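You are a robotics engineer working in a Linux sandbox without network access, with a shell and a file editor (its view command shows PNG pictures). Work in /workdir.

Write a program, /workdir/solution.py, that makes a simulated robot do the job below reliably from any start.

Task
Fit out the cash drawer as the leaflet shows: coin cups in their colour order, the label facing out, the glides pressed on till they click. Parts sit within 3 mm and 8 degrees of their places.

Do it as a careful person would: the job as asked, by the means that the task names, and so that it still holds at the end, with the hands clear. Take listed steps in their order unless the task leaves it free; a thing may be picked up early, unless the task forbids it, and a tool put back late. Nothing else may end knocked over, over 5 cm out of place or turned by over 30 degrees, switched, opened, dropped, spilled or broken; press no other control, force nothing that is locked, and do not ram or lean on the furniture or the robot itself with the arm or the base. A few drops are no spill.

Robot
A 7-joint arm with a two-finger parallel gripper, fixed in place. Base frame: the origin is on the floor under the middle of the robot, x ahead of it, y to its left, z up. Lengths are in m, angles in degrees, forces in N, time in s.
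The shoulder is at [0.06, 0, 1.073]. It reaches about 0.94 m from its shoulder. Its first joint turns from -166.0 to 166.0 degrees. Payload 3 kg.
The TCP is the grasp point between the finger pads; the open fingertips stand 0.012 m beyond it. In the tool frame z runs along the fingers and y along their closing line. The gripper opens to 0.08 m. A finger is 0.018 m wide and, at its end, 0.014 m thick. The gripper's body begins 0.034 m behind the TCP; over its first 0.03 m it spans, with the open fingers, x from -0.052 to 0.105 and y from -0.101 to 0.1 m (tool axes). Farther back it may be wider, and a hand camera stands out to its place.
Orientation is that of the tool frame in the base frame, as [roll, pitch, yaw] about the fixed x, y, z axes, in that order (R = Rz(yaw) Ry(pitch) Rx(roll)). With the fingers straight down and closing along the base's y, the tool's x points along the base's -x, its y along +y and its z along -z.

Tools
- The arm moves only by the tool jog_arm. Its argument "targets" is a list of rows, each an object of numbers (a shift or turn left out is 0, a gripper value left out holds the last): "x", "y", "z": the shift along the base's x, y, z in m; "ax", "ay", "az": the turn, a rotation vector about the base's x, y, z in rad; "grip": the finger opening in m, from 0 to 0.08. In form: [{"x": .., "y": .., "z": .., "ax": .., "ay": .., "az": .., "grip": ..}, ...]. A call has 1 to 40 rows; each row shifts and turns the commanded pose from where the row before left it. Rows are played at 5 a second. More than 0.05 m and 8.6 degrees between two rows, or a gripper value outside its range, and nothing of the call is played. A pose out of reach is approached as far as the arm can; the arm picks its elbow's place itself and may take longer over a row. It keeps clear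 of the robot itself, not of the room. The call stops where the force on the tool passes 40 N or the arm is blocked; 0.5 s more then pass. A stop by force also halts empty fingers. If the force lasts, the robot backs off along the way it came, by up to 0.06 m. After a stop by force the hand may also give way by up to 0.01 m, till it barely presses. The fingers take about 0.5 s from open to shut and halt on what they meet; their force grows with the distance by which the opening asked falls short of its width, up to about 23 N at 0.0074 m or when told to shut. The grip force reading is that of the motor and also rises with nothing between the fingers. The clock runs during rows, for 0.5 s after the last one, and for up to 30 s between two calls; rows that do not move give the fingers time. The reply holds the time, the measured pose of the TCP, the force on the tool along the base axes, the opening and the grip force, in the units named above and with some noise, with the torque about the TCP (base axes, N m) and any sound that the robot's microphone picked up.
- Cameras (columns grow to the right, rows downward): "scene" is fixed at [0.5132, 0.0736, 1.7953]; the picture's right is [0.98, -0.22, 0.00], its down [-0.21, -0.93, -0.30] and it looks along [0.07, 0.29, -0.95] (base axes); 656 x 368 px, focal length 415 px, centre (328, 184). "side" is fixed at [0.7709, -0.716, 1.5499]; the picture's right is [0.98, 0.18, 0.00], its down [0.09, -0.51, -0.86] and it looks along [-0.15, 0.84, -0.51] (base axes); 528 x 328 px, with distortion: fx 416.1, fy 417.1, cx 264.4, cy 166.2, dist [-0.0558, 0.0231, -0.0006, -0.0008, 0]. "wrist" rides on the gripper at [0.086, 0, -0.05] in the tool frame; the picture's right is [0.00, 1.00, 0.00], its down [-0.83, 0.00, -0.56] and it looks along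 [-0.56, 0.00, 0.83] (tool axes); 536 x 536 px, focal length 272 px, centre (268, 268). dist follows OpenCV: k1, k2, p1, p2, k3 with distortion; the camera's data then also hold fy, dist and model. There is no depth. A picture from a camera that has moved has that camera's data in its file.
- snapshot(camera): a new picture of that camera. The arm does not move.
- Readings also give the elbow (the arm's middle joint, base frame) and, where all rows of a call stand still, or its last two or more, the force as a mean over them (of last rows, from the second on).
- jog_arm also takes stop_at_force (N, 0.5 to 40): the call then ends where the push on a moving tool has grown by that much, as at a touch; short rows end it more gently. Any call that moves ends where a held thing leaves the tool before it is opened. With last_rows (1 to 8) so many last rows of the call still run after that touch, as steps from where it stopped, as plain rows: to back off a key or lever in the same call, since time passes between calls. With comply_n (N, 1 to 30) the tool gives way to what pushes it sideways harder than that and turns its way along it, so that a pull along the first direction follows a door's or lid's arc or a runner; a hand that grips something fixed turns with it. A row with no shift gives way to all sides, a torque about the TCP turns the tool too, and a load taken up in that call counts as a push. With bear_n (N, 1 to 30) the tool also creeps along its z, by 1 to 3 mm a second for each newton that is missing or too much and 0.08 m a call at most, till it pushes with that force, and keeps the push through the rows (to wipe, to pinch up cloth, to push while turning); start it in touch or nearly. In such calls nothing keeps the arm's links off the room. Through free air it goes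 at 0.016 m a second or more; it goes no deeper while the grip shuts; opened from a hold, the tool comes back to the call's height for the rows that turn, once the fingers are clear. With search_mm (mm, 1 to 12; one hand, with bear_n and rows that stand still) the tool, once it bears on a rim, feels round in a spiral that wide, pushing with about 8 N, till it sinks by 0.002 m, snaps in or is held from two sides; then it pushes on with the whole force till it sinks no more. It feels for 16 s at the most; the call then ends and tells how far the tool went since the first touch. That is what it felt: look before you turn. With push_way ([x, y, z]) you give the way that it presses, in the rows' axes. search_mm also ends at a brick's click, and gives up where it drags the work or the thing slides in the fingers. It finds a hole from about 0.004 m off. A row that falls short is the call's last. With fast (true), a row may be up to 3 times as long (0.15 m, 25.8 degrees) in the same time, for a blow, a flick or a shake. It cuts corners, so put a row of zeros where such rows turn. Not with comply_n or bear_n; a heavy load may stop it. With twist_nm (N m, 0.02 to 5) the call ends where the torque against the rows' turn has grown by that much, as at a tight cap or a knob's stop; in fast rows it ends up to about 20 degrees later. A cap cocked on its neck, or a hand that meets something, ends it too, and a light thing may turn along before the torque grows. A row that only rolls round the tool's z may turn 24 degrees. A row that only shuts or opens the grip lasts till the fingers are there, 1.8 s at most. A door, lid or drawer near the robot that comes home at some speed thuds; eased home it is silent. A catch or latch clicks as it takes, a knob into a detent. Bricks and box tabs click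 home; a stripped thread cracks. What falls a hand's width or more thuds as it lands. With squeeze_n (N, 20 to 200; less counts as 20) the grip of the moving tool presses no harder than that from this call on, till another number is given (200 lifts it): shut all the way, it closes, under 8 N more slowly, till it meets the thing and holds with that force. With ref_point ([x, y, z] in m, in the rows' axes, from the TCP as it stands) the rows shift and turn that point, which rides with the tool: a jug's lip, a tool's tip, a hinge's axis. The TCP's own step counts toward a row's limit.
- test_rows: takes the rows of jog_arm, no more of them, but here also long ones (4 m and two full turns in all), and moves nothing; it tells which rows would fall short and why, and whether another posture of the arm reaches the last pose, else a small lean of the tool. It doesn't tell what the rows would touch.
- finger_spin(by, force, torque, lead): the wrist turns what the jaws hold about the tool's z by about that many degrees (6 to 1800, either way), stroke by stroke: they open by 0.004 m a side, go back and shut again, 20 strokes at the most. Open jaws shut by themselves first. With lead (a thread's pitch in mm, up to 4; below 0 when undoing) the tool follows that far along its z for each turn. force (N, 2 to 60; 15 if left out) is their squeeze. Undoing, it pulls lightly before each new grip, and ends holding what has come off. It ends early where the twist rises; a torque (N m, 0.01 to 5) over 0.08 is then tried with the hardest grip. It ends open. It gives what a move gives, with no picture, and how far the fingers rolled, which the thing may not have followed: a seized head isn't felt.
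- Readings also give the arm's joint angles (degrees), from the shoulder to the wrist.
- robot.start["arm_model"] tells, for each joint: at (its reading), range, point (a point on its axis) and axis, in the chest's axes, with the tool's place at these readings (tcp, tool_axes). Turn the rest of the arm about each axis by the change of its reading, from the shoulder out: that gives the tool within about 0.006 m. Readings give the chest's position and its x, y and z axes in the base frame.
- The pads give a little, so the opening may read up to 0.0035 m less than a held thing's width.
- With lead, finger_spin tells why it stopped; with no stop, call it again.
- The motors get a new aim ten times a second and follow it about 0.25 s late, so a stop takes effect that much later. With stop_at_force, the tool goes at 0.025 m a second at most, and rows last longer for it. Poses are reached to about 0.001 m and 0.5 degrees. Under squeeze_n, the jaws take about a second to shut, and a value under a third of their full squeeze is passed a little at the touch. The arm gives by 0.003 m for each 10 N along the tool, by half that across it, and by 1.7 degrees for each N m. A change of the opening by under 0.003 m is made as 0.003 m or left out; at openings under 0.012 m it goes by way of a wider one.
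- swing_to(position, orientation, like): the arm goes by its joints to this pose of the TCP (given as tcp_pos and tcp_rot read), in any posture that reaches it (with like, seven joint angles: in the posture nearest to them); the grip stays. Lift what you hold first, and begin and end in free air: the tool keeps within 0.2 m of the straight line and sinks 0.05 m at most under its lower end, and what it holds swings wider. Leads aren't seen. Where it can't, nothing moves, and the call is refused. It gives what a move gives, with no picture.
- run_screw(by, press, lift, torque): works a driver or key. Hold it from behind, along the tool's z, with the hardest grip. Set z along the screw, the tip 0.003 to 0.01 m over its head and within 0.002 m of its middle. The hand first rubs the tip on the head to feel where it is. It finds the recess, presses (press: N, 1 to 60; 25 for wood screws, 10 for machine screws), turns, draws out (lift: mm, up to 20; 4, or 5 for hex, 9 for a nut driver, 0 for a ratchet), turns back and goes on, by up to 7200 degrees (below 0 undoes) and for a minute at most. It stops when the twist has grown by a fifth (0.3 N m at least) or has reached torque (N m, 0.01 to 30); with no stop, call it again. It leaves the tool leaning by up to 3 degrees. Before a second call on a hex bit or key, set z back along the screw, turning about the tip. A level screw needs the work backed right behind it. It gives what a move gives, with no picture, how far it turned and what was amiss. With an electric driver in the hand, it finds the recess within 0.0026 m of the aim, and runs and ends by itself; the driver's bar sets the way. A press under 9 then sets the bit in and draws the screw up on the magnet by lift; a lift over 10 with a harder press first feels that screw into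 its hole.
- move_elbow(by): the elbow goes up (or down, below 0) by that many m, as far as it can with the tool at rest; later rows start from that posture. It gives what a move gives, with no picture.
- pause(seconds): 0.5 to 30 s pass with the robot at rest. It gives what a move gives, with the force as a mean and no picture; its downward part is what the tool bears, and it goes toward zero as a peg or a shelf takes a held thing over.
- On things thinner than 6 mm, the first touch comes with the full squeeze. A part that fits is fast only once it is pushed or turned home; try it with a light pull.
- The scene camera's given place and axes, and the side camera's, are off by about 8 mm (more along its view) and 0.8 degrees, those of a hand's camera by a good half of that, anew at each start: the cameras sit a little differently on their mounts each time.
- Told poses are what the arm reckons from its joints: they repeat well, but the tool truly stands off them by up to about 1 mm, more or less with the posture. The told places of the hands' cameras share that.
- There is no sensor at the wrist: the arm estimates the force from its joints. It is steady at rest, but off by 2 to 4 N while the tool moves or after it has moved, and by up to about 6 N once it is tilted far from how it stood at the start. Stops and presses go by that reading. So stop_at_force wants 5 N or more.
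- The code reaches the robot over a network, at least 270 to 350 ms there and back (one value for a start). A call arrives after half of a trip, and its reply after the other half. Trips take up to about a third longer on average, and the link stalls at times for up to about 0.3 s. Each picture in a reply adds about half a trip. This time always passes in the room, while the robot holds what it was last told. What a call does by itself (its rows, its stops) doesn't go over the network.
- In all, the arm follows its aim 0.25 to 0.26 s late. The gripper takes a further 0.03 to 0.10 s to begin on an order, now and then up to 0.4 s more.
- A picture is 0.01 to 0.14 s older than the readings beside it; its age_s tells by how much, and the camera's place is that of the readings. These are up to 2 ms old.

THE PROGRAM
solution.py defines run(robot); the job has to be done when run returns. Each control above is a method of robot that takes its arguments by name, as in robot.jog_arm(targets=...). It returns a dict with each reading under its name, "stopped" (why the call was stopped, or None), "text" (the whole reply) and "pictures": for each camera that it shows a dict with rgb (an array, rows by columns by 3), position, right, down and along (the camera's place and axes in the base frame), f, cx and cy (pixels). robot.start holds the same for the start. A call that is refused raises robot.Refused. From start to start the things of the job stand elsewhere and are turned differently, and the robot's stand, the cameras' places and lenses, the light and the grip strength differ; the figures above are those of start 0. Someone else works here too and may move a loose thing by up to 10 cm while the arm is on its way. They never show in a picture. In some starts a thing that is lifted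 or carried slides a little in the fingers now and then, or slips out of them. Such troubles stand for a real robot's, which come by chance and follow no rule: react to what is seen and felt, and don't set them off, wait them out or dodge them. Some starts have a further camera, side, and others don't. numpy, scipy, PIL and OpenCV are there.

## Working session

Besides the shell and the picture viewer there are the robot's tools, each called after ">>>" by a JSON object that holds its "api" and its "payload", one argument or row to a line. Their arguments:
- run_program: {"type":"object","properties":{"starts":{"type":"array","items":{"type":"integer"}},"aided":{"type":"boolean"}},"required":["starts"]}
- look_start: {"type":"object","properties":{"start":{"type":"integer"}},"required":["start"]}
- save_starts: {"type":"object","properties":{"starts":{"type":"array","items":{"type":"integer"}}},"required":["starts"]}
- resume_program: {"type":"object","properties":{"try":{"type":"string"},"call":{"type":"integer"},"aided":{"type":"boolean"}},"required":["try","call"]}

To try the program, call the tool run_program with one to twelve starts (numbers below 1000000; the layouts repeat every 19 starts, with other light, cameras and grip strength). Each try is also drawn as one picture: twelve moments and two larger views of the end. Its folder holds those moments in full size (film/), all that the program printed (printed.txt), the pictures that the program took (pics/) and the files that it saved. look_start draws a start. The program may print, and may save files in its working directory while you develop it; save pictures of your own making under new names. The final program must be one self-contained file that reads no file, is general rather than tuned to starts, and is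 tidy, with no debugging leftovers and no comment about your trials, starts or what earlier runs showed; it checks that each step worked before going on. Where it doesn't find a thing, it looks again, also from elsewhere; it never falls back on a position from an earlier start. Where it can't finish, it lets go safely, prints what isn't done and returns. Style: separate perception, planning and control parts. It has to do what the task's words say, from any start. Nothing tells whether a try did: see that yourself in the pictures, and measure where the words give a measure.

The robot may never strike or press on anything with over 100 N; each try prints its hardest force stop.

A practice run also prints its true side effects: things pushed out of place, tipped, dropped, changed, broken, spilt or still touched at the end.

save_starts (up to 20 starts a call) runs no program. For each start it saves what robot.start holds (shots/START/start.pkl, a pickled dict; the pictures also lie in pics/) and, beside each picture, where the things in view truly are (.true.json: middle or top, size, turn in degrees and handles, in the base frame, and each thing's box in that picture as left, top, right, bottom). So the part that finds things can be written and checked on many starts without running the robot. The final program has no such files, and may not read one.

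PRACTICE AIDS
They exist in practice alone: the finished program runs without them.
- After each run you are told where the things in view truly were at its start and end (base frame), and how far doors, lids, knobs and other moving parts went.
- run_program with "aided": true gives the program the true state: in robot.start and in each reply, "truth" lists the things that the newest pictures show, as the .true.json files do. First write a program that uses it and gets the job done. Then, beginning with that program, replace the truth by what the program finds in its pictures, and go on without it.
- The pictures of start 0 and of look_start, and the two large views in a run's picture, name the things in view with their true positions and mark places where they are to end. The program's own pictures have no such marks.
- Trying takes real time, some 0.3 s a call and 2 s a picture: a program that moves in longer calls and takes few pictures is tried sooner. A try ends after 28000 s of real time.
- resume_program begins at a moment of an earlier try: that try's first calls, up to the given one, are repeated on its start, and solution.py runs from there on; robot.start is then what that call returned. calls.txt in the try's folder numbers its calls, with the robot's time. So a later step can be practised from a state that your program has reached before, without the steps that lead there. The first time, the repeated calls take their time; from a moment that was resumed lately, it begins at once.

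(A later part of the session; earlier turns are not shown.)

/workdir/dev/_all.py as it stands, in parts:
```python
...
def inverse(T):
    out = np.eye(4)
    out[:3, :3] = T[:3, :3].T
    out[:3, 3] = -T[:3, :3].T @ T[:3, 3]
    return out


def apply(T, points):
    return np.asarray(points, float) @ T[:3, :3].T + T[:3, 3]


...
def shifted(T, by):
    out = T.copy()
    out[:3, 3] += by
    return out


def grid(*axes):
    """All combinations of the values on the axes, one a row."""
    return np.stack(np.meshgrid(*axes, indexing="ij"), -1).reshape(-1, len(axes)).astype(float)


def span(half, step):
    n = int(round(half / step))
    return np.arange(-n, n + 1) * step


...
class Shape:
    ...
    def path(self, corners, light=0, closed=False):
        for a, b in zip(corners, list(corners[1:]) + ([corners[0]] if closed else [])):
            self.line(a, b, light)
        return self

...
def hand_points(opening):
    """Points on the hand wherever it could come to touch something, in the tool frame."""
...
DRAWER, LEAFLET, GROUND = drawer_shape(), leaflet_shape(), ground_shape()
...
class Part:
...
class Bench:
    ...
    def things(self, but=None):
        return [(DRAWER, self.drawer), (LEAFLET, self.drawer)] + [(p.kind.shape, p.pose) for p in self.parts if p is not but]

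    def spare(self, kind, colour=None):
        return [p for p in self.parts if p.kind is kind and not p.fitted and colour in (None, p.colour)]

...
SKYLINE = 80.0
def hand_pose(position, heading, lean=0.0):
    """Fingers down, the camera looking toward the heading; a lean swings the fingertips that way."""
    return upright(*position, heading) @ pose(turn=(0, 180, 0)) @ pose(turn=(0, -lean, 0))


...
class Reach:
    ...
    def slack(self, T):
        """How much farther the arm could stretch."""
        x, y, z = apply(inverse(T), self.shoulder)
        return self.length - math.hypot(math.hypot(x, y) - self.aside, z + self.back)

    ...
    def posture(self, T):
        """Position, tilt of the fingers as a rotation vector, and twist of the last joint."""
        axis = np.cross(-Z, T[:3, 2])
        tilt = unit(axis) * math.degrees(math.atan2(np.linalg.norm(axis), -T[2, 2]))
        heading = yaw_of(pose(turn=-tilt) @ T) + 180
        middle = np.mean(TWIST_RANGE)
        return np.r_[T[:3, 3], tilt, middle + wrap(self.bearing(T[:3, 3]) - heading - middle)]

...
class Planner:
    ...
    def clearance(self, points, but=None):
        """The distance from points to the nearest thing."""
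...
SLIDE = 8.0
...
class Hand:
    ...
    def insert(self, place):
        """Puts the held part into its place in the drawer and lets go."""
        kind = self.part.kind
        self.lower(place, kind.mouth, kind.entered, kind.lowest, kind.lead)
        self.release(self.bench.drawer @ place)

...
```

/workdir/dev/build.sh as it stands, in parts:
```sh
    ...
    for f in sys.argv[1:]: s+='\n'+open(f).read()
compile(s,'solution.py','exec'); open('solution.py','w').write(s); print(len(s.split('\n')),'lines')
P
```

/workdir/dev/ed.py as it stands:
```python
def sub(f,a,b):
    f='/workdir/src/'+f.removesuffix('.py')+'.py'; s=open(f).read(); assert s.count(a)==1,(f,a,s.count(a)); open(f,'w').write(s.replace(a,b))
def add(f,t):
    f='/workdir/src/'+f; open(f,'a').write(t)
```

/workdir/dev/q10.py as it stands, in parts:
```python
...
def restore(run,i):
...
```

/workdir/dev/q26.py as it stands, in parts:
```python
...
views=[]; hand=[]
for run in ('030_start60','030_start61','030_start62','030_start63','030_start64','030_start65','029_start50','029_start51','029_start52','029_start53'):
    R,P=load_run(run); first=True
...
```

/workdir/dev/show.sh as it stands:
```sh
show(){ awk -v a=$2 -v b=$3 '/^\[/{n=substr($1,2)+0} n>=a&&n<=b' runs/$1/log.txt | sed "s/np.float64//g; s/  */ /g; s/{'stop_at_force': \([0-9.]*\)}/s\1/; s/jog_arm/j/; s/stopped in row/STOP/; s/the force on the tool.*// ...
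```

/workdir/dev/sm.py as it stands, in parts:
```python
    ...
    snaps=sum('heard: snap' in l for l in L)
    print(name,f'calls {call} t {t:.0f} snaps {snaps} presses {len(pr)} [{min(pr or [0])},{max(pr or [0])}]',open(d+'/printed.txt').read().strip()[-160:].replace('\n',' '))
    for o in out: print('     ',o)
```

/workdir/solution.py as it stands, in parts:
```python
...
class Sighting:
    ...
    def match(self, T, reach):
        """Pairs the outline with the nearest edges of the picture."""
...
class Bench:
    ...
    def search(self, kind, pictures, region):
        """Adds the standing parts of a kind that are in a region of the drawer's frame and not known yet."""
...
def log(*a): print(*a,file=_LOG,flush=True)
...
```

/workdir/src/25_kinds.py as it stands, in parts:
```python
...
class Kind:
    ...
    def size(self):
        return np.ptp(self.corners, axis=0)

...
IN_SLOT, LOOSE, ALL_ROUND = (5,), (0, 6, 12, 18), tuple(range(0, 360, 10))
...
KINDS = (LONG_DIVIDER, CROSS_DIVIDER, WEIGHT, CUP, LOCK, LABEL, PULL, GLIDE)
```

View /workdir/view/a.png

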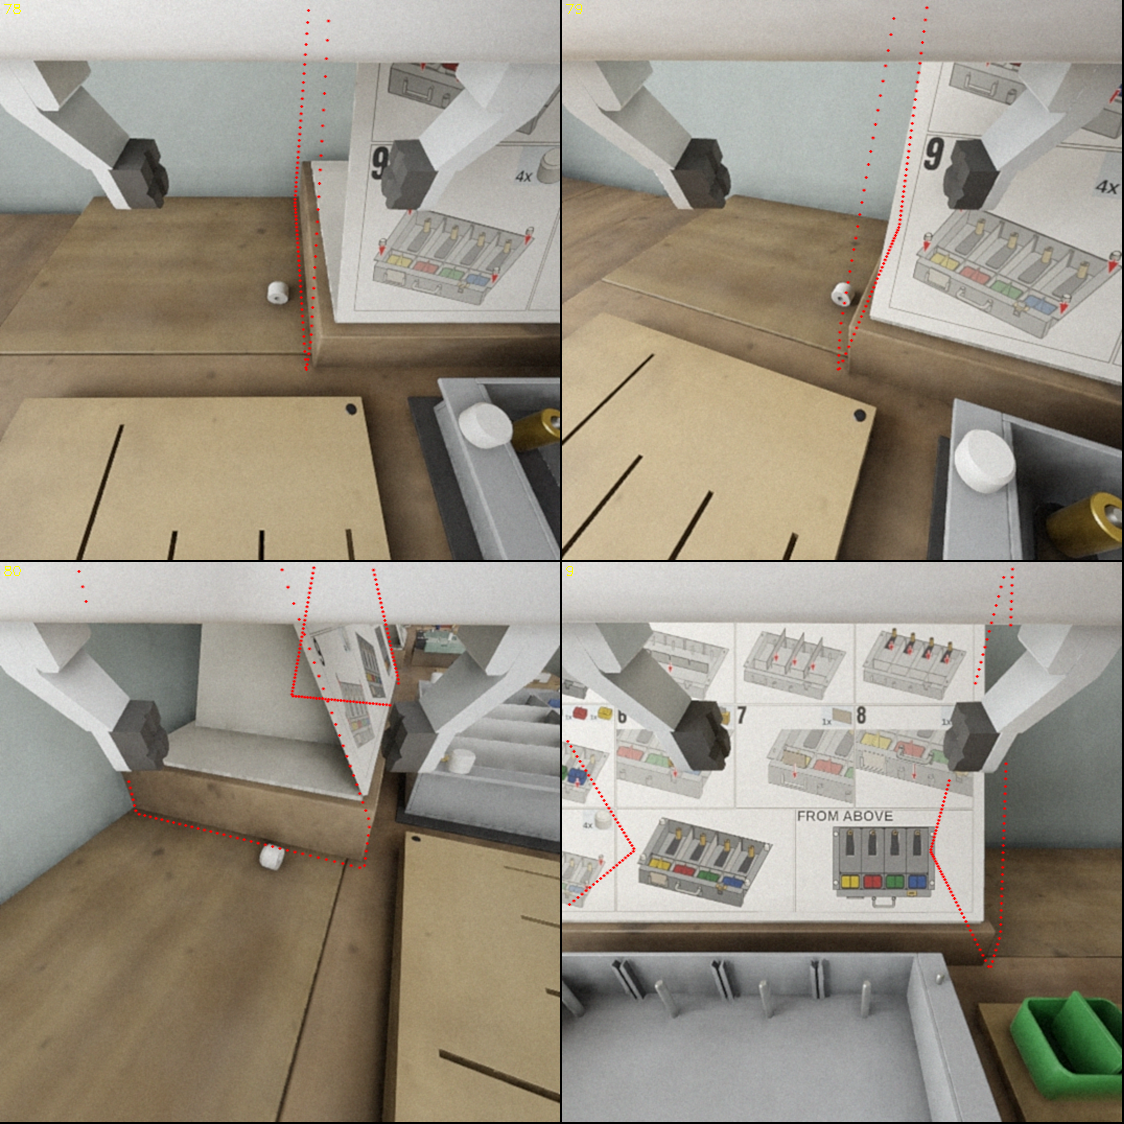

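```bash
cd /workdir/dev; cat > q28.py <<'E'
from q10 import *
R,P,b,pl=restore('030_start61',80); n,T=R['shots'][80]['overlay'][0] if R['shots'][80].get('overlay') else R['shots'][78]['overlay'][0]
p=Part(KIND[n],T); b.parts.append(p); D=inverse(b.drawer); print((D@T).round(2))
for h in (0,180):
  for lean in span(48,16):
    G=b.drawer@hand_pose(apply(D@T,(0,0,6))+5*Z,h,lean); hand=hand_points(22)
    print(h,lean,'slack',round(pl.reach.slack(G)),'twist',round(pl.reach.posture(G)[6]),'clear',round(pl.clearance(apply(G,hand),p),1),'over',round(apply(G,hand[hand[:,2]<-30])[:,2].min()-b.drawer[2,3]-18))
E
python q28.py
```

```text
[[  -0.08   -0.99    0.09 -245.2 ]
 [   0.08    0.08    0.99  186.17]
 [  -0.99    0.08    0.07    7.23]
 [   0.      0.      0.      1.  ]]
0 -48 slack 22 twist 107 clear -70.1 over -16
0 -32 slack 24 twist 107 clear -67.0 over 3
0 -16 slack 19 twist 107 clear -58.7 over 21
0 0 slack 7 twist 107 clear -35.3 over 29
0 16 slack -11 twist 107 clear -18.8 over 8
0 32 slack -34 twist 107 clear -2.2 over -24
0 48 slack -61 twist 107 clear 4.7 over -54
180 -48 slack -61 twist -73 clear -17.9 over -16
180 -32 slack -34 twist -73 clear -39.9 over 3
180 -16 slack -11 twist -73 clear -50.5 over 21
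180 0 slack 7 twist -73 clear -58.3 over 29
180 16 slack 19 twist -73 clear -59.5 over 8
180 32 slack 24 twist -73 clear -65.5 over -24
180 48 slack 22 twist -73 clear -70.1 over -54
```

```bash
cd /workdir; python - <<'E'
import glob,re,collections
n=0; C=collections.Counter()
for f in sorted(glob.glob('runs/0*/log.txt')):
    r=f.split('/')[1]
    sol=open(f.replace('log.txt','solution.py')).read()
    if 'INJECT' in sol or 'x_inject' in sol or r[:3] in ('029','025','026','028','018','020','021','022') or r<'015': continue
    kind=None; ev=[]; taken=0
    for l in open(f):
        m=re.match(r'\s+TAKEN (\w+( \w+)?) ',l)
        if m: kind=m.group(1).replace(' None','').replace(' brass','').replace(' white',''); taken+=1
        if 'the held thing left' in l:
            z=re.search(r'\[([^\]]*)\] F',l).group(1).split(); ev.append((kind,[round(float(a)) for a in z])); C[kind]+=1
    n+=1
    if ev: print(r,taken,ev,open(f.replace('log.txt','printed.txt')).read().strip().split('\n')[-1][:30])
print(n,C)
E
```

```text
019_start15 16 [('note weight', [303, -170, 69]), ('lock', [99, -147, 133])] Not fitted: 1 lock, 1 label, 1
024_start16 7 [('note weight', [303, -13, 113])] TypeError: can't multiply sequ
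024_start17 20 [('coin cup', [169, -144, 122])] The drawer is fitted out.
024_start18 8 [('note weight', [246, -4, 119])] TypeError: can't multiply sequ
027_start42 1 [('long divider', [-1, -47, 111])] Not fitted: 1 long divider, 3 
030_start60 18 [('coin cup', [216, -164, 119]), ('coin cup', [211, -161, 123]), ('lock', [109, -189, 132])] Not fitted: 1 pull, 4 glides.
030_start61 20 [('glide', [-295, 50, 105])] Not fitted: 1 glide.
030_start62 21 [('note weight', [275, -79, 119])] The drawer is fitted out.
030_start63 4 [('cross divider', [-196, -61, 116])] Not fitted: 1 cross divider, 4
24 Counter({'note weight': 4, 'coin cup': 3, 'lock': 2, 'long divider': 1, 'glide': 1, 'cross divider': 1})
```

```bash
cd /workdir; python - <<'E'
import glob,re,collections
S=[]; n=0
for f in sorted(glob.glob('runs/0*/log.txt')):
    r=f.split('/')[1]
    if r[:3] not in ('017','019','024','027','030'): continue
    kind=None
    for l in open(f):
        m=re.match(r'\s+TAKEN (\w+( \w+)?) ',l)
        if m: kind=m.group(1).split()[-1] if m.group(1).split()[-1] not in ('None','brass','white') else m.group(1).split()[0]; first=True; n+=1
        m=re.match(r'\s+in_hand \[([^\]]*)\]',l)
        if m:
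            v=[float(a) for a in m.group(1).split()]
            if abs(v[2])>2: S.append((r[-2:],kind,round(v[2],1),first))
            first=False
        m=re.match(r'\s+INSERTED (long|cross) divider \[([^\]]*)\]',l)
        if m:
            v=[float(a) for a in m.group(2).split()]
            if v[2]>2.5: S.append((r[-2:],m.group(1),-round(v[2],1),'end'))
print(n,len(S),S)
E
```

```text
370 4 [('13', 'lock', -2.6, False), ('43', 'cross', -19.0, 'end'), ('63', 'cross', -8.8, 'end'), ('65', 'cross', -8.7, 'end')]
```

```bash
cd /workdir; python - <<'E'
import sys; sys.path.insert(0,'dev')
from ed import sub
sub('60_planning','''    def route(self, start, goal, body, length):
        """Poses that lead up, across and down to the goal, with the body's points clear of everything."""
        floor = self.bench.drawer[2, 3] + SKYLINE

        def raised(T):
            return shifted(T, max(0.0, floor - apply(T, body)[:, 2].min()) * Z)

''','''    def relief(self, carried):
        """A map of the heights to keep above, in cells of the drawer's frame; it is low only for a carried part."""
        bench, heights = self.bench, np.full((MAP_CELLS, MAP_CELLS), SKYLINE, np.float32)
        if carried is None or any(map(bench.missing, KINDS)):
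            return heights
        solids = [apply(inverse(bench.drawer) @ T, corners) for shape, T in bench.things(carried) if shape is not LEAFLET
                  for corners in shape.corners]
        solids += [grid(kind.store[:2], kind.store[2:], [max(LOOSE) + kind.size[2]]) for kind in KINDS
                   if kind.is_loose and any(part is not carried for part in bench.spare(kind))]
        heights[:] = max(LOOSE)
        for corners in sorted(solids, key=lambda corners: corners[:, 2].max()):
            cv2.fillConvexPoly(heights, cv2.convexHull(cells(corners)), corners[:, 2].max())
        return cv2.dilate(heights, cv2.getStructuringElement(cv2.MORPH_ELLIPSE, (13, 13))) + 3

    def route(self, start, goal, body, carried):
        """Poses that lead up, across and down to the goal, with the body's points clear of everything."""
        heights, length = self.relief(carried), 20 if carried else 40

        def raised(T):
            points = apply(inverse(self.bench.drawer) @ T, body)
            column, row = cells(points).T
            return shifted(T, max(0.0, (heights[row, column] - points[:, 2]).max()) * Z)

''')
sub('60_planning','''SKYLINE = 80.0
''','''SKYLINE = 80.0
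MAP_CELLS, CELL = 300, 5.0


def cells(points):
    return np.clip(points[:, :2] / CELL + MAP_CELLS / 2, 0, MAP_CELLS - 1).round().astype(np.int32)
''')
sub('75_hand','''            body = np.vstack([body, apply(self.held, self.part.kind.corners) + SLIDE * Z])
''','''            body = np.vstack([body, apply(self.held, self.part.kind.samples) + (18 if self.part.kind.is_long else 8) * Z])
''')
sub('75_hand','''body, 20 if self.part else 40))''','''body, self.part))''')
sub('75_hand','''SLIDE = 8.0
''','')
E
sed -n '/def samples/,/def size/p' src/25_kinds.py; grep -n "SLIDE\|route(" src/*.py dev/*.py | grep -v _all
```

```text
    def samples(self):
        """Its corners, and points between them."""
        return np.vstack([np.linspace(a, a[np.linalg.norm(a[:, None] - a, axis=2).argmax(1)], 8).reshape(-1, 3)
                          for a in self.shape.corners])

    @property
    def size(self):
src/60_planning.py:217:    def route(self, start, goal, body, carried):
src/75_hand.py:26:            arrived = self.arm.follow(self.planner.route(self.arm.tool, goal, body, self.part))
dev/x_inject.py:6:        body=np.vstack([hand_points(round(arm.opening)),apply(s.held,s.part.kind.corners)+SLIDE*Z])
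dev/x_inject.py:7:        P=s.planner.route(arm.tool,goal,body,20)[:38]
dev/x_plates.py:6:        body=np.vstack([hand_points(round(arm.opening)),apply(s.held,s.part.kind.corners)+SLIDE*Z])
dev/x_plates.py:7:        P=s.planner.route(arm.tool,goal,body,20)[:38]
```

```bash
cd /workdir; python - <<'E'
import sys; sys.path.insert(0,'dev')
from ed import sub
sub('75_hand','''            body = np.vstack([body, apply(self.held, self.part.kind.samples) + (18 if self.part.kind.is_long else 8) * Z])
''','''            kind = self.part.kind
            box = grid(*np.linspace(kind.corners.min(0), kind.corners.max(0), 8).T)
            body = np.vstack([body, apply(self.held, box) + kind.slide * Z])
''')
sub('25_kinds','''    @property
    def is_loose(self):''','''    @property
    def slide(self):
        """How far it may slide down in the fingers and yet be held."""
        return 18 if self.is_long else 8

    @property
    def is_loose(self):''')
E
source dev/show.sh; W=230 show 030_start65 360 376; grep -h "^\[372\]" runs/030_start65/log.txt | cut -c1-400; W=200 show 027_start43 418 426; cat dev/x_plates.py
```

```text
[361] pic 51 t=769.4
 in_hand [ 0.01 -0.14 -0. -0.07 -0. -0.09] [((0.68), 34)] est-true [-2.44 -0.07 -1.6 ] tilt 0
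 drawer_in [-0.09 0.1 -0.04] [ 0.07 0.03 -0.03] 0.94 296
[362] j 5 s8.0 [ -91.85 -123.86 96.65] F [-0.7, 1.7, -1.0] op 0.002 
[363] j 5 s8.0 [ -92.63 -123.93 92.35] F [-1.3, 1.7, -0.9] op 0.002 
[364] j 3 s8.0 [ -92.91 -124.36 92.45] F [-0.1, 1.2, -1.2] op 0.002 
[365] j 29 s12.0 [ -91.85 -123.16 70.55] F [-2.0, 0.1, -0.2] op 0.002 
[366] j 3 s8.0 [ -91.71 -123.16 66.75] F [-0.8, 1.4, -1.3] op 0.002 
 INSERTED label [-0.13 0.43 13.54 0.13 -0.31 0.01]
[367] j 1 [ -91.64 -123.09 66.75] F [-0.7, 1.3, -1.1] op 0.015 
[368] j 5 [ -91.29 -123.86 106.45] F [-0.5, 1.7, -2.5] op 0.015 
[369] j 1 [ -91.43 -123.72 106.35] F [-0.4, 1.6, -2.5] op 0.0 
[370] j 1 [ -91.77 -117.29 106.75] F [-1.5, 0.8, -0.6] op 0.0 
[371] j 5 s8.0 [ -91.84 -117.08 82.75] F [-0.7, 1.5, -0.7] op 0.0 
[372] j 22 s15 [ -91.63 -117.71 70.65] F [-1.8, 1.4, -1.9] op 0.0 stops so far: 1, the hardest at 53 N | STOP 12: 
[373] j 4 [ -91.27 -117.36 95.75] F [-2.6, 1.7, -2.5] op 0.0 stops so far: 1, the hardest at 53 N
 PRESSED label 15 [1.22 0.08]
 SECURE label True [0. 0. 0. 0. 0. 0.]
[374] j 14 [ 0.42 -203.58 85.25] F [-0.4, 1.7, -0.6] op 0.0 stops so far: 1, the hardest at 53 N
[375] j 1 [ 0.42 -203.58 85.35] F [-0.5, 1.7, -0.6] op 0.08 stops so far: 1, the hardest at 53 N
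[372] jog_arm 22 {'stop_at_force': 15} [ -91.63 -117.71   70.65] F [-1.8, 1.4, -1.9] op 0.0 stops so far: 1, the hardest at 53 N | stopped in row 12: the force on the tool passed its limit at 53 N (the readings are from after the stop); the commanded pose is now the measured one
[418] j 4 s8.0 [ -92.04 -123.4 66.82] F [1.7, 1.4, 0.9] op 0.0021 
 INSERTED label [-0.22 0.27 12.75 0.05 0.1 -0.07]
[419] j 1 [ -92.19 -123.4 66.82] F [1.9, 1.3, 0.2] op 0.0149 
[420] j 5 [ -92.68 -123.47 106.52] F [0.0, 0.2, -0.8] op 0.0149 
[421] j 1 [ -92.54 -123.61 106.92] F [-0.7, -0.7, 0.4] op 0.0 
[422] j 1 [ -91.69 -117.67 106.72] F [-0.7, -0.3, -0.3] op 0.0 
[423] j 5 s8.0 [ -91.55 -118.24 82.72] F [1.1, 1.0, -0.8] op 0.0 
[424] j 22 s15 [ -92.12 -117.67 70.52] F [0.9, -0.3, -0.7] op 0.0 stops so far: 1, the hardest at 40 N | STOP 13: 
[425] j 4 [ -92.19 -117.04 94.92] F [0.5, 0.8, 0.1] op 0.0 stops so far: 1, the hardest at 40 N
 PRESSED label 15 [1.08 0.13]
 SECURE label True [ 0. 0. 0. 0. 0. -0.]
[426] j 14 [ 1.13 -204.3 84.62] F [2.0, -0.7, -0.5] op 0.0 stops so far: 1, the hardest at 40 N
# drop plates/pull somewhere on their way, take three pictures of each, and go on
_DROP={'on':False}; _travel0=Hand.travel
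def _travel(s,goal):
    if _DROP['on'] and s.part:
        _DROP['on']=False; rng=_DROP['rng']; arm=s.arm
        body=np.vstack([hand_points(round(arm.opening)),apply(s.held,s.part.kind.corners)+SLIDE*Z])
        P=s.planner.route(arm.tool,goal,body,20)[:38]
        n=int(rng.integers(1,len(P)+1)); at=arm.tool; rows=[]
        for T in P[:n+2]:
            way,at=change(at,T),T; rows.append(dict(zip(("x","y","z","ax","ay","az"),map(float,np.r_[way[:3]/1000,np.radians(way[3:])]))))
        rows[n-1]['grip']=min(80,s.width+8)/1000
        arm._read(arm.robot.jog_arm(targets=rows)); arm.rest(); arm.grip(0)
        log('  DROPPED',s.part.kind.name,_loc(P[n-1])[:3,3].round(),'row',n,'of',len(P)); _DROP['at']=_loc(P[n-1])[:3,3]
        raise Setback('injected')
    return _travel0(s,goal)
Hand.travel=_travel
_fit0=Job.fit
def _runp(s):
    s.survey(); b=s.bench; rng=_DROP['rng']=np.random.default_rng(int(abs(b.drawer[0,3])*100)); first=rng.random()<.45
    todo=[(LABEL,0),(PULL,0)]+([(LONG_DIVIDER,0)] if first else [(None,0),(CROSS_DIVIDER,0),(CROSS_DIVIDER,2)])
    for kind,i in todo:
        try:
            if kind is None: _fit0(s,LONG_DIVIDER,LONG_DIVIDER.places[0],None); continue
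            part=s.find(kind,None); _DROP['on']=True; s.attempt(part,kind.places[i])
        except Setback as e:
            s.hand.withdraw()
            if _DROP['on'] or kind is None: log('FAILED',e); _DROP['on']=False; continue
            b.parts.remove(part); x,y,_=_DROP['at']; s.views((x,y,20),260,3); log('CASE',kind.name,len(_SH)-3)
            b.parts.append(Part(kind,b.drawer@upright(0,0,-500),None,fitted=True))
Job.run=_runp
```

```bash
cd /workdir; ls; ls dev src; wc -l src/*.py; cat dev/build.sh
```

```text
dev
pics
runs
shots
solution.py
src
start0
view
dev:
_all.py
a1.py
a2.py
a3.py
b1.py
ba.py
build.sh
c.sh
c1.py
ed.py
f1.py
f2.py
f3.py
f4.py
fingers.pkl
g1.py
g1_023_start4.pkl
g1_023_start5.pkl
g2.py
g3.py
g4.py
g5.py
geo.py
h1.py
he0.npy
hooks.py
ih.py
ih2.py
ih3.py
ih4.py
ih5.py
inj.sh
k1.py
l1.py
l2.py
lg.sh
lib.py
m1.py
m2.py
m3.py
m4.py
m5.py
m6.py
m7.py
m8.py
m9.py
md0.pkl
md1.0.pkl
md2.2.pkl
mem.py
mont.py
more.py
mounts.pkl
p1.py
p2.py
p3.py
p4.py
p5.py
q1.py
q10.py
q11.py
q12.py
q13.py
q14.py
q15.py
q16.py
q17.py
q18.py
q19.py
q2.py
q20.py
q21.py
q22.py
q23.py
q24.py
q25.py
q26.py
q27.py
q28.py
q3.py
q4.py
q5.py
q6.py
q7.py
q8.py
q9.py
r1.py
reg.py
reg2.py
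restore.py
sh.py
show.sh
sm.py
src_019b
src_024
src_026
sv.py
t1.py
t2.py
t3.py
v.py
x1.py
x_drop.py
x_fric.py
x_glide.py
x_inject.py
x_label.py
x_plates.py
x_right.py
x_stop.py
xlib.py

src:
00_head.py
10_geometry.py
20_shapes.py
25_kinds.py
30_pictures.py
35_search.py
40_drawer.py
45_colours.py
47_fallen.py
50_bench.py
60_planning.py
70_arm.py
75_hand.py
80_job.py
   28 src/00_head.py
  233 src/10_geometry.py
  169 src/20_shapes.py
  110 src/25_kinds.py
  186 src/30_pictures.py
   59 src/35_search.py
   53 src/40_drawer.py
   95 src/45_colours.py
   92 src/47_fallen.py
  232 src/50_bench.py
  239 src/60_planning.py
   69 src/70_arm.py
  226 src/75_hand.py
  191 src/80_job.py
 1982 total
#!/bin/bash
# build.sh [final]
cd /workdir
python - "$@" <<'P'
import glob,sys
s='\n\n'.join(open(f).read().rstrip('\n')+'\n' for f in sorted(glob.glob('src/[0-9]*.py')))
if 'final' not in sys.argv:
    import os
    h=open('dev/hooks.py').read()
    s+=h.replace('#MORE',open('dev/more.py').read() if os.path.exists('dev/more.py') else '')
    for f in sys.argv[1:]: s+='\n'+open(f).read()
compile(s,'solution.py','exec'); open('solution.py','w').write(s); print(len(s.split('\n')),'lines')
P
```

```bash
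cd /workdir; cat src/80_job.py
```

```text
# ----------------------------------------------------------------------------
# Control: the steps of the job
# ----------------------------------------------------------------------------

# A view is the point looked at, the heading, the distance and the lean, in the drawer's frame.
OVERVIEW = ((0, -20, 30), 90, 300, 0)
SURVEY = [(AHEAD, ((0, -150, 30), 90, 200, 0)), (None, ((150, -40, 30), 10, 230, 0)),
          (RIGHT, ((300, -50, 20), 10, 270, -15)), (RIGHT, ((290, -60, 20), 90, 280, -15)),
          (LEAFLET, ((90, 170, 100), 90, 240, 25)),
          (LEFT, ((-290, -60, 20), 90, 280, -15)), (LEFT, ((-300, -50, 20), 180, 280, -15)),
          (None, ((-140, -40, 30), 180, 230, 15)), (AHEAD, ((0, -130, 30), 270, 200, -15))]


class Job:
    def __init__(self, robot):
        self.arm, self.reach = Arm(robot), Reach(robot.start)
        self.cameras = list(robot.start["pictures"])
        self.bench = Bench(self.arm.picture())
        self.planner = Planner(self.reach, self.bench)
        self.hand = Hand(self.arm, self.planner)
        self.order = None

    def find_drawer(self):
        """Spots the drawer with all cameras, from several stands of the arm if need be, and confirms it from near."""
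        arm, reach = self.arm, self.reach
        ahead = reach.bearing(arm.tool[:3, 3])
        for turn in (0, -45, 45, 0, -90, 90):
            for guess in spot_drawer([arm.picture(camera) for camera in self.cameras], reach.shoulder)[:2]:
                self.bench.drawer = guess
                picture = self.hand.look(*OVERVIEW)
                sight = catch_drawer(picture, guess, 42)
                if sight:
                    return picture, *sight
            stand = reach.posture(hand_pose(apply(upright(*reach.shoulder, ahead + turn), (330, 0, 90)), ahead + turn))
            arm.move(shifted(arm.tool, max(0.0, stand[2] - arm.tool[2, 3]) * Z), 40)
            arm.follow(self.planner.sweep(reach.posture(arm.tool), stand, 40))
        raise Setback("the drawer was not found")

    def survey(self):
        """Looks at the drawer from all round to measure it and the camera; finds the parts and reads the leaflet."""
        bench, sights = self.bench, [self.find_drawer()]
        overview, seen, _ = sights[0]
        guess, pictures = upright(*seen[:3, 3], yaw_of(seen)), collections.defaultdict(list, {AHEAD: [overview]})
        for subject, view in SURVEY:
            bench.mount, bench.drawer = calibrate(sights, guess)
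            picture = self.hand.look(*view)
            pictures[subject].append(picture)
            sight = catch_drawer(picture, bench.drawer, 15)
            if sight:
                sights.append((picture, *sight))
        bench.mount, bench.drawer = calibrate(sights, guess)
        for picture in itertools.chain(*pictures.values()):
            picture.mounted(bench.mount)
        bench.balance(overview)
        for kind in KINDS:
            bench.search(kind, pictures[kind.store], kind.store)
        self.order = read_cup_order(pictures[LEAFLET][0], bench.drawer, bench.white)

    def read_leaflet(self):
        """Looks at the leaflet from other sides till the cups' order is clear."""
        for x, distance in ((130, 170), (0, 200), (-120, 190), (60, 300)):
            if self.order is None:
                picture = self.hand.look((x, 160, 80), 90, distance, 25)
                self.order = read_cup_order(picture, self.bench.drawer, self.bench.white)
        if self.order is None:
            raise Setback("the cups' order could not be read")

    def views(self, point, distance, count):
        """Pictures of a point of the drawer's frame from several sides."""
        headings = (90, 10, 200) if point[0] > 0 else (90, 180, 340)
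        return [self.hand.look(point, heading, distance, -15) for heading in headings[:count]]

    def look_round(self, kind, x, y):
        """Brings what is known of the parts round a place up to date; fallen ones of the kind are looked at from near."""
        bench, upset = self.bench, kind in self.bench.upset
        region = (x - 220, min(x + 220, RIGHT[1]), max(y - 220, RIGHT[2]), y + 220)
        pictures = self.views((x, y, 20), 280, 2 + upset)
        bench.forget_moved(pictures)
        for other in KINDS:
            if other is not kind and bench.missing(other):
                bench.search(other, pictures, region)
        for paint, point in bench.traces(kind, pictures, region) if upset else ():
            with contextlib.suppress(Setback):
                if not bench.missing(kind) or bench.identify(kind, self.views(apply(inverse(bench.drawer), point), 190, 3), paint, point):
                    break
        if bench.missing(kind):
            bench.search(kind, pictures, region)

    def find(self, kind, colour):
        """A spare part of a kind; missing ones are looked for under the hand, on their board and then all round."""
        bench = self.bench
        here, home = apply(inverse(bench.drawer), self.arm.tool[:3, 3])[:2], np.reshape(kind.store, (2, 2)).mean(1)
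        around = sorted(grid((-300, 0, 300), (-150, 40)), key=lambda spot: np.linalg.norm(spot - here))
        for looks, spot in enumerate([here, home, *around]):
            if bench.spare(kind, colour) and (looks > 1 or not bench.missing(kind)):
                break
            if looks > 1:
                bench.upset.add(kind)
            with contextlib.suppress(Setback):
                self.look_round(kind, *spot)
        if not bench.spare(kind, colour):
            raise Setback(f"no {kind.name} was found")
        return min(bench.spare(kind, colour), key=lambda part: (bench.troubles(part) - 2.5 * bench.in_drawer(part), part.fallen,
                                                                np.linalg.norm(part.pose[:3, 3] - self.reach.shoulder)))

    def fetch(self, part, place):
        """Takes a part so that it can be put in the place, by way of a stopover if need be; gives the place as turned."""
        for _ in range(5):
            goal = self.bench.drawer @ place
            hold = self.planner.hold(part, part.pose, goal)
            grip, target = hold or self.planner.stopover(part, goal)
            if self.hand.sight(part, grip):
                self.hand.take(part, grip, part.kind.width)
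                if hold:
                    return inverse(self.bench.drawer) @ target
                self.hand.set_down(target)
        raise Setback(f"the {part.kind.name} could not be taken")

    def secure(self, part, place, clicks):
        """Presses a part home or looks how it stands; tells whether it is in its place."""
        hand, kind = self.hand, part.kind
        if not kind.push:
            hand.rise(HOVER - CLEAR)
            picture = hand.picture()
            if not self.bench.refit(part, picture):
                return False
            error = change(self.bench.drawer_in(picture) @ place, part.pose)
            return np.linalg.norm(error[:2]) < 3 and abs(error[2]) < 2.5 and np.linalg.norm(error[3:]) < 6
        for force in (kind.push, kind.push + 7.5, kind.push + 15):
            proud, slide = hand.press(part, force)
            if abs(proud) < 1.8 and (kind is not GLIDE or self.arm.clicks > clicks):
                return True
            if not -1.8 < proud < 14 or slide > 4:
                return False
        return abs(proud) < 0.7

    def attempt(self, part, place):
        """Brings a part a step on: out of a tight spot, onto its foot, or into its place."""
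        try:
            if part.fallen:
                self.hand.stand_up(part, *self.planner.righting(part))
            else:
                place, clicks = self.fetch(part, place), self.arm.clicks
                self.hand.insert(place)
                part.fitted = bool(self.secure(part, place, clicks))
                return
        except NoRoom:
            self.hand.drag(*self.planner.tug(part))
        self.bench.doubt(part)

    def fit(self, kind, place, colour):
        """Fits one part, and starts over if that goes wrong."""
        trouble = f"the {kind.name} does not sit in its place"
        for _ in range(12):
            part = self.find(kind, colour)
            try:
                self.attempt(part, place)
            except Setback as setback:
                trouble = str(setback)
                self.hand.withdraw()
                self.bench.doubt(part)
            if part.fitted:
                return
        raise Setback(trouble)

    def run(self):
        self.survey()
        self.read_leaflet()
        for kind in KINDS:
            for i, place in enumerate(kind.places):
                self.fit(kind, place, self.order[i] if kind is CUP else None)
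        self.hand.travel(self.planner.viewpoint(*OVERVIEW))

    def give_up(self):
        if self.bench.drawer is not None:
            self.hand.withdraw()

    def undone(self):
        counts = {kind: len(kind.places) - sum(p.kind is kind and p.fitted for p in self.bench.parts) for kind in KINDS}
        return ", ".join(f"{count} {kind.name}{'s' if count > 1 else ''}" for kind, count in counts.items() if count)


def run(robot):
    job = Job(robot)
    try:
        job.run()
    except (Setback, robot.Refused) as trouble:
        print(f"Stopped: {trouble}.")
        with contextlib.suppress(robot.Refused):
            job.give_up()
    print(f"Not fitted: {job.undone()}." if job.undone() else "The drawer is fitted out.")
```

```bash
cd /workdir; cat src/75_hand.py
```

```text
# ----------------------------------------------------------------------------
# Control: taking, carrying, fitting and pressing a part
# ----------------------------------------------------------------------------

TOUCH = 8.0
CLEAR, HOVER = 40.0, 55.0

# How a part is offered to its place, round by round: the gap at which it is lined up, and the sidesteps tried.
OFFERS = [(2, [(0, 0)]),
          (5, [(0, 0), (0.8, 0), (-0.8, 0), (0, 0.7), (0, -0.7)]),
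          (9, [(0, 0), (0.8, 0.7), (-0.8, 0.7), (0.8, -0.7), (-0.8, -0.7), (1.6, 0), (-1.6, 0), (0, 1.4), (0, -1.4)])]


class Hand:
    """The arm among the things on the bench, with the part that it holds."""

    def __init__(self, arm, planner):
        self.arm, self.planner, self.bench = arm, planner, planner.bench
        self.part = self.held = self.width = None

    def travel(self, goal):
        body = hand_points(round(self.arm.opening))
        if self.part:
            kind = self.part.kind
            box = grid(*np.linspace(kind.corners.min(0), kind.corners.max(0), 8).T)
            body = np.vstack([body, apply(self.held, box) + kind.slide * Z])
        for _ in range(3):
            arrived = self.arm.follow(self.planner.route(self.arm.tool, goal, body, self.part))
            if self.arm.stopped:
                break
            self.arm.raise_elbow(45 if arrived else 0)
            if arrived:
                return
        raise Setback("the arm was stopped on its way")

    def rise(self, by, length=8):
        return self.arm.move(shifted(self.arm.tool, by * Z), length)

    def sink(self, by):
        return self.arm.move(shifted(self.arm.tool, -max(by, 0.0) * Z), 1.5, stop_at_force=TOUCH)

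    def approach(self, goal, heights):
        """Comes down to these heights over the goal, one after the other; False at a touch."""
        for height in heights:
            stage = shifted(goal, height * Z)
            if not self.arm.steer(stage, np.clip((self.arm.tool[2, 3] - stage[2, 3]) / 4, 1.0, 5.0), stop_at_force=TOUCH):
                return False
        return True

    def line_up(self, goal, within):
        """Backs off and comes in again till the tool stands right at the goal; False at a touch."""
        arm, away = self.arm, self.bench.drawer[:3, :3] @ (3, -1.5, 4)
        for _ in range(8):
            error = change(arm.tool, goal)
            if np.linalg.norm(error[:2]) < within and abs(error[3:]).max() < 0.45:
                break
            aim = moved(arm.tool, error * 0.5)
            if not arm.follow([shifted(aim, away), shifted(aim, away), aim], stop_at_force=TOUCH):
                return False
        return True

    def picture(self):
        return self.arm.picture().mounted(self.bench.mount)

    def look(self, *view):
        self.arm.raise_elbow(20)
        self.travel(self.planner.viewpoint(*view))
        self.arm.grip(80)
        return self.picture()

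    def sight(self, part, grip):
        """Hovers over a part and measures it; tells whether it stands about as was thought."""
        kind = part.kind
        before = part.stance @ grip
        self.travel(shifted(before, HOVER * Z) @ pose(57 * X * (kind is LONG_DIVIDER)))
        self.arm.grip(opening_for(kind.width))
        if not self.bench.refit(part, self.picture()):
            raise Setback(f"the {kind.name} is not where it was")
        return abs(change(before, part.stance @ grip)).max() < 5

    def grasps(self):
        return max(0.35 * self.width, self.width - 4) < self.arm.opening < 1.06 * self.width + 2

    def take(self, part, grip, width):
        arm, kind, goal = self.arm, part.kind, part.stance @ grip
        part.handled, self.width = True, width
        if not self.approach(goal, (26, 16, 6, 0)):
            self.rise(1.5)
            if arm.tool[2, 3] > goal[2, 3] + 6:
                self.bench.blocked.append(goal)
                raise Setback(f"the fingers met something over the {kind.name}")
        arm.grip(0)
        if not self.grasps():
            arm.grip(opening_for(width))
            self.bench.blocked.append(goal)
            raise Setback(f"the fingers missed the {kind.name}")
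        gripped = levelled(part.pose, SLOT_DEPTH / 2 * Z) if kind.sag and not part.fallen else part.pose
        miss = change(np.eye(4), inverse(arm.tool) @ gripped @ grip)
        self.part, self.held = part, offset(miss * (1, 0, 1, 0, 1, 0)) @ inverse(grip)
        if part.home is None or not self.bench.in_drawer(part):
            part.home = part.pose
        if not self.rise(20, 4):
            raise Setback(f"the {kind.name} did not come up")

    def holding(self):
        if self.part and not self.grasps():
            self.part = None
        return self.part is not None

    def height(self):
        """The height of the held part's foot in the drawer's frame."""
        return (self.arm.tool @ self.held)[2, 3] - self.bench.drawer[2, 3]

    def confirm_hold(self):
        name = self.part.kind.name
        if not self.holding():
            raise Setback(f"the {name} slipped out")

    def measure(self):
        """Looks at the held part and the drawer together; gives the drawer's pose."""
        part, picture = self.part, self.picture()
        self.confirm_hold()
        if not part.kind.is_long:
            self.held = self.bench.in_hand(part, picture, self.held)
        part.pose = picture.tool @ self.held
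        return self.bench.drawer_in(picture)

    def offer(self, goal, gap, lead, lowest):
        """Lines the held part up at a height over a pose, and lowers it till it touches or is down to lowest."""
        level, back = goal[2, 3] - self.bench.drawer[2, 3], inverse(self.held)
        x, y, _, turn = lead[0] if lead else (0, 0, 0, 0)
        way = [goal @ pose((x, y, z - level), (0, turn, 0)) @ back for x, y, z, turn in [(x, y, gap, turn), *lead]]
        if self.approach(way[0], (5, 0)) and self.line_up(way[0], self.part.kind.play):
            stages = zip([self.arm.tool] + way[1:], way[1:])
            self.arm.follow([T for a, b in stages for T in steps(a, b, 1.0, 1.5)], stop_at_force=1.5 * TOUCH)
            self.sink(self.height() - lowest)

    def lower(self, place, mouth, entered, lowest=0.0, lead=()):
        """Lowers the held part toward a place in the drawer's frame, and tries round it till its foot is below entered.

        A divider's slide in the fingers can't be seen; it shows in that it ends twice at one height far below the mouth.
        """
        kind, lowest, ends = self.part.kind, max(lowest, place[2, 3] - 1.5), []
        for gap, sidesteps in OFFERS:
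            self.travel(self.bench.drawer @ shifted(place, (max(RIM, mouth) + 18 - place[2, 3]) * Z) @ inverse(self.held))
            drawer = self.measure()
            for x, y in sidesteps:
                self.offer(drawer @ shifted(place, (x, y, 0)), mouth + gap, lead, lowest)
                if self.height() > entered and gap > 5 and x == y == 0 and not kind.is_plate:
                    self.arm.feel(3.0, 10)
                    self.sink(self.height() - lowest)
                self.confirm_hold()
                end, aside = self.height(), np.linalg.norm((self.arm.tool @ self.held - drawer @ place)[:2, 3])
                again = kind.is_long and end < mouth - 26 and any(abs(end - other) < 0.8 for other in ends)
                if aside < 4.5 and (end < entered or again):
                    return
                ends.append(end)
                self.rise(mouth + gap + 7 - end, 3)
        raise Setback(f"the {kind.name} does not go in")

    def insert(self, place):
        """Puts the held part into its place in the drawer and lets go."""
        kind = self.part.kind
        self.lower(place, kind.mouth, kind.entered, kind.lowest, kind.lead)
        self.release(self.bench.drawer @ place)

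    def set_down(self, spot):
        """Stands the held part on a board, or in its slot there, and lets go."""
        place = inverse(self.bench.drawer) @ spot
        self.lower(place, place[2, 3] + SLOT_DEPTH, place[2, 3] + 9)
        self.release(spot)

    def stand_up(self, part, grip, width, tool):
        """Takes a fallen part, turns it about upright with this pose of the tool and sets it down."""
        self.travel(shifted(part.pose @ grip, HOVER * Z))
        self.arm.grip(opening_for(width))
        self.take(part, grip, width)
        self.travel(shifted(tool, 20 * Z))
        self.confirm_hold()
        self.let_down(23)

    def let_down(self, depth):
        """Lowers the held part till it touches, by this much at most, and lets go."""
        if not self.sink(depth):
            self.rise(2)
        self.arm.grip(self.arm.opening + 4)
        self.arm.rest(1.0)
        self.release(self.arm.tool @ self.held)

    def drag(self, tool, way):
        """Sets the shut fingers on a part with this pose of the tool, and draws it along the way."""
        self.travel(shifted(tool, HOVER * Z))
        self.arm.grip(0)
        if self.approach(tool, (26, 10)) and not self.sink(18):
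            self.arm.move(shifted(self.arm.tool, way), 2, bear_n=TOUCH)
        self.rise(CLEAR)

    def release(self, at):
        self.arm.grip(opening_for(self.width))
        self.part.pose, self.part = at, None
        self.rise(CLEAR)

    def press(self, part, force):
        """Presses on a part with the fingertips; gives how far it then stands above its place, and how far they slid."""
        arm, tool = self.arm, self.planner.press_pose(part, self.arm.tool)
        arm.grip(50 if part.kind is PULL else 0)
        arm.move(shifted(tool, (arm.tool[2, 3] - tool[2, 3]) * Z), 8)
        if self.approach(tool, (14,)):
            arm.steer(shifted(tool, -(force / 2 + 4) * Z), 1.2, stop_at_force=force)
        else:
            arm.move(shifted(arm.tool, (tool[2, 3] - 6 - arm.tool[2, 3]) * Z), 1.2, stop_at_force=force)
        error = change(tool, arm.tool)
        self.rise(25)
        return error[2] - 0.8, np.linalg.norm(error[:2])

    def withdraw(self):
        """Puts back what it holds, and comes up clear of everything."""
        if self.holding():
            try:
                if tilt_of(self.part.home) > 10 or self.part.fallen:
                    raise Setback("the part has no place to go back to")
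                self.set_down(self.part.home)
            except Setback:
                if self.holding():
                    self.let_down(self.height())
        self.rise(max(0.0, self.bench.drawer[2, 3] + SKYLINE + 30 - self.arm.tool[2, 3]))
```

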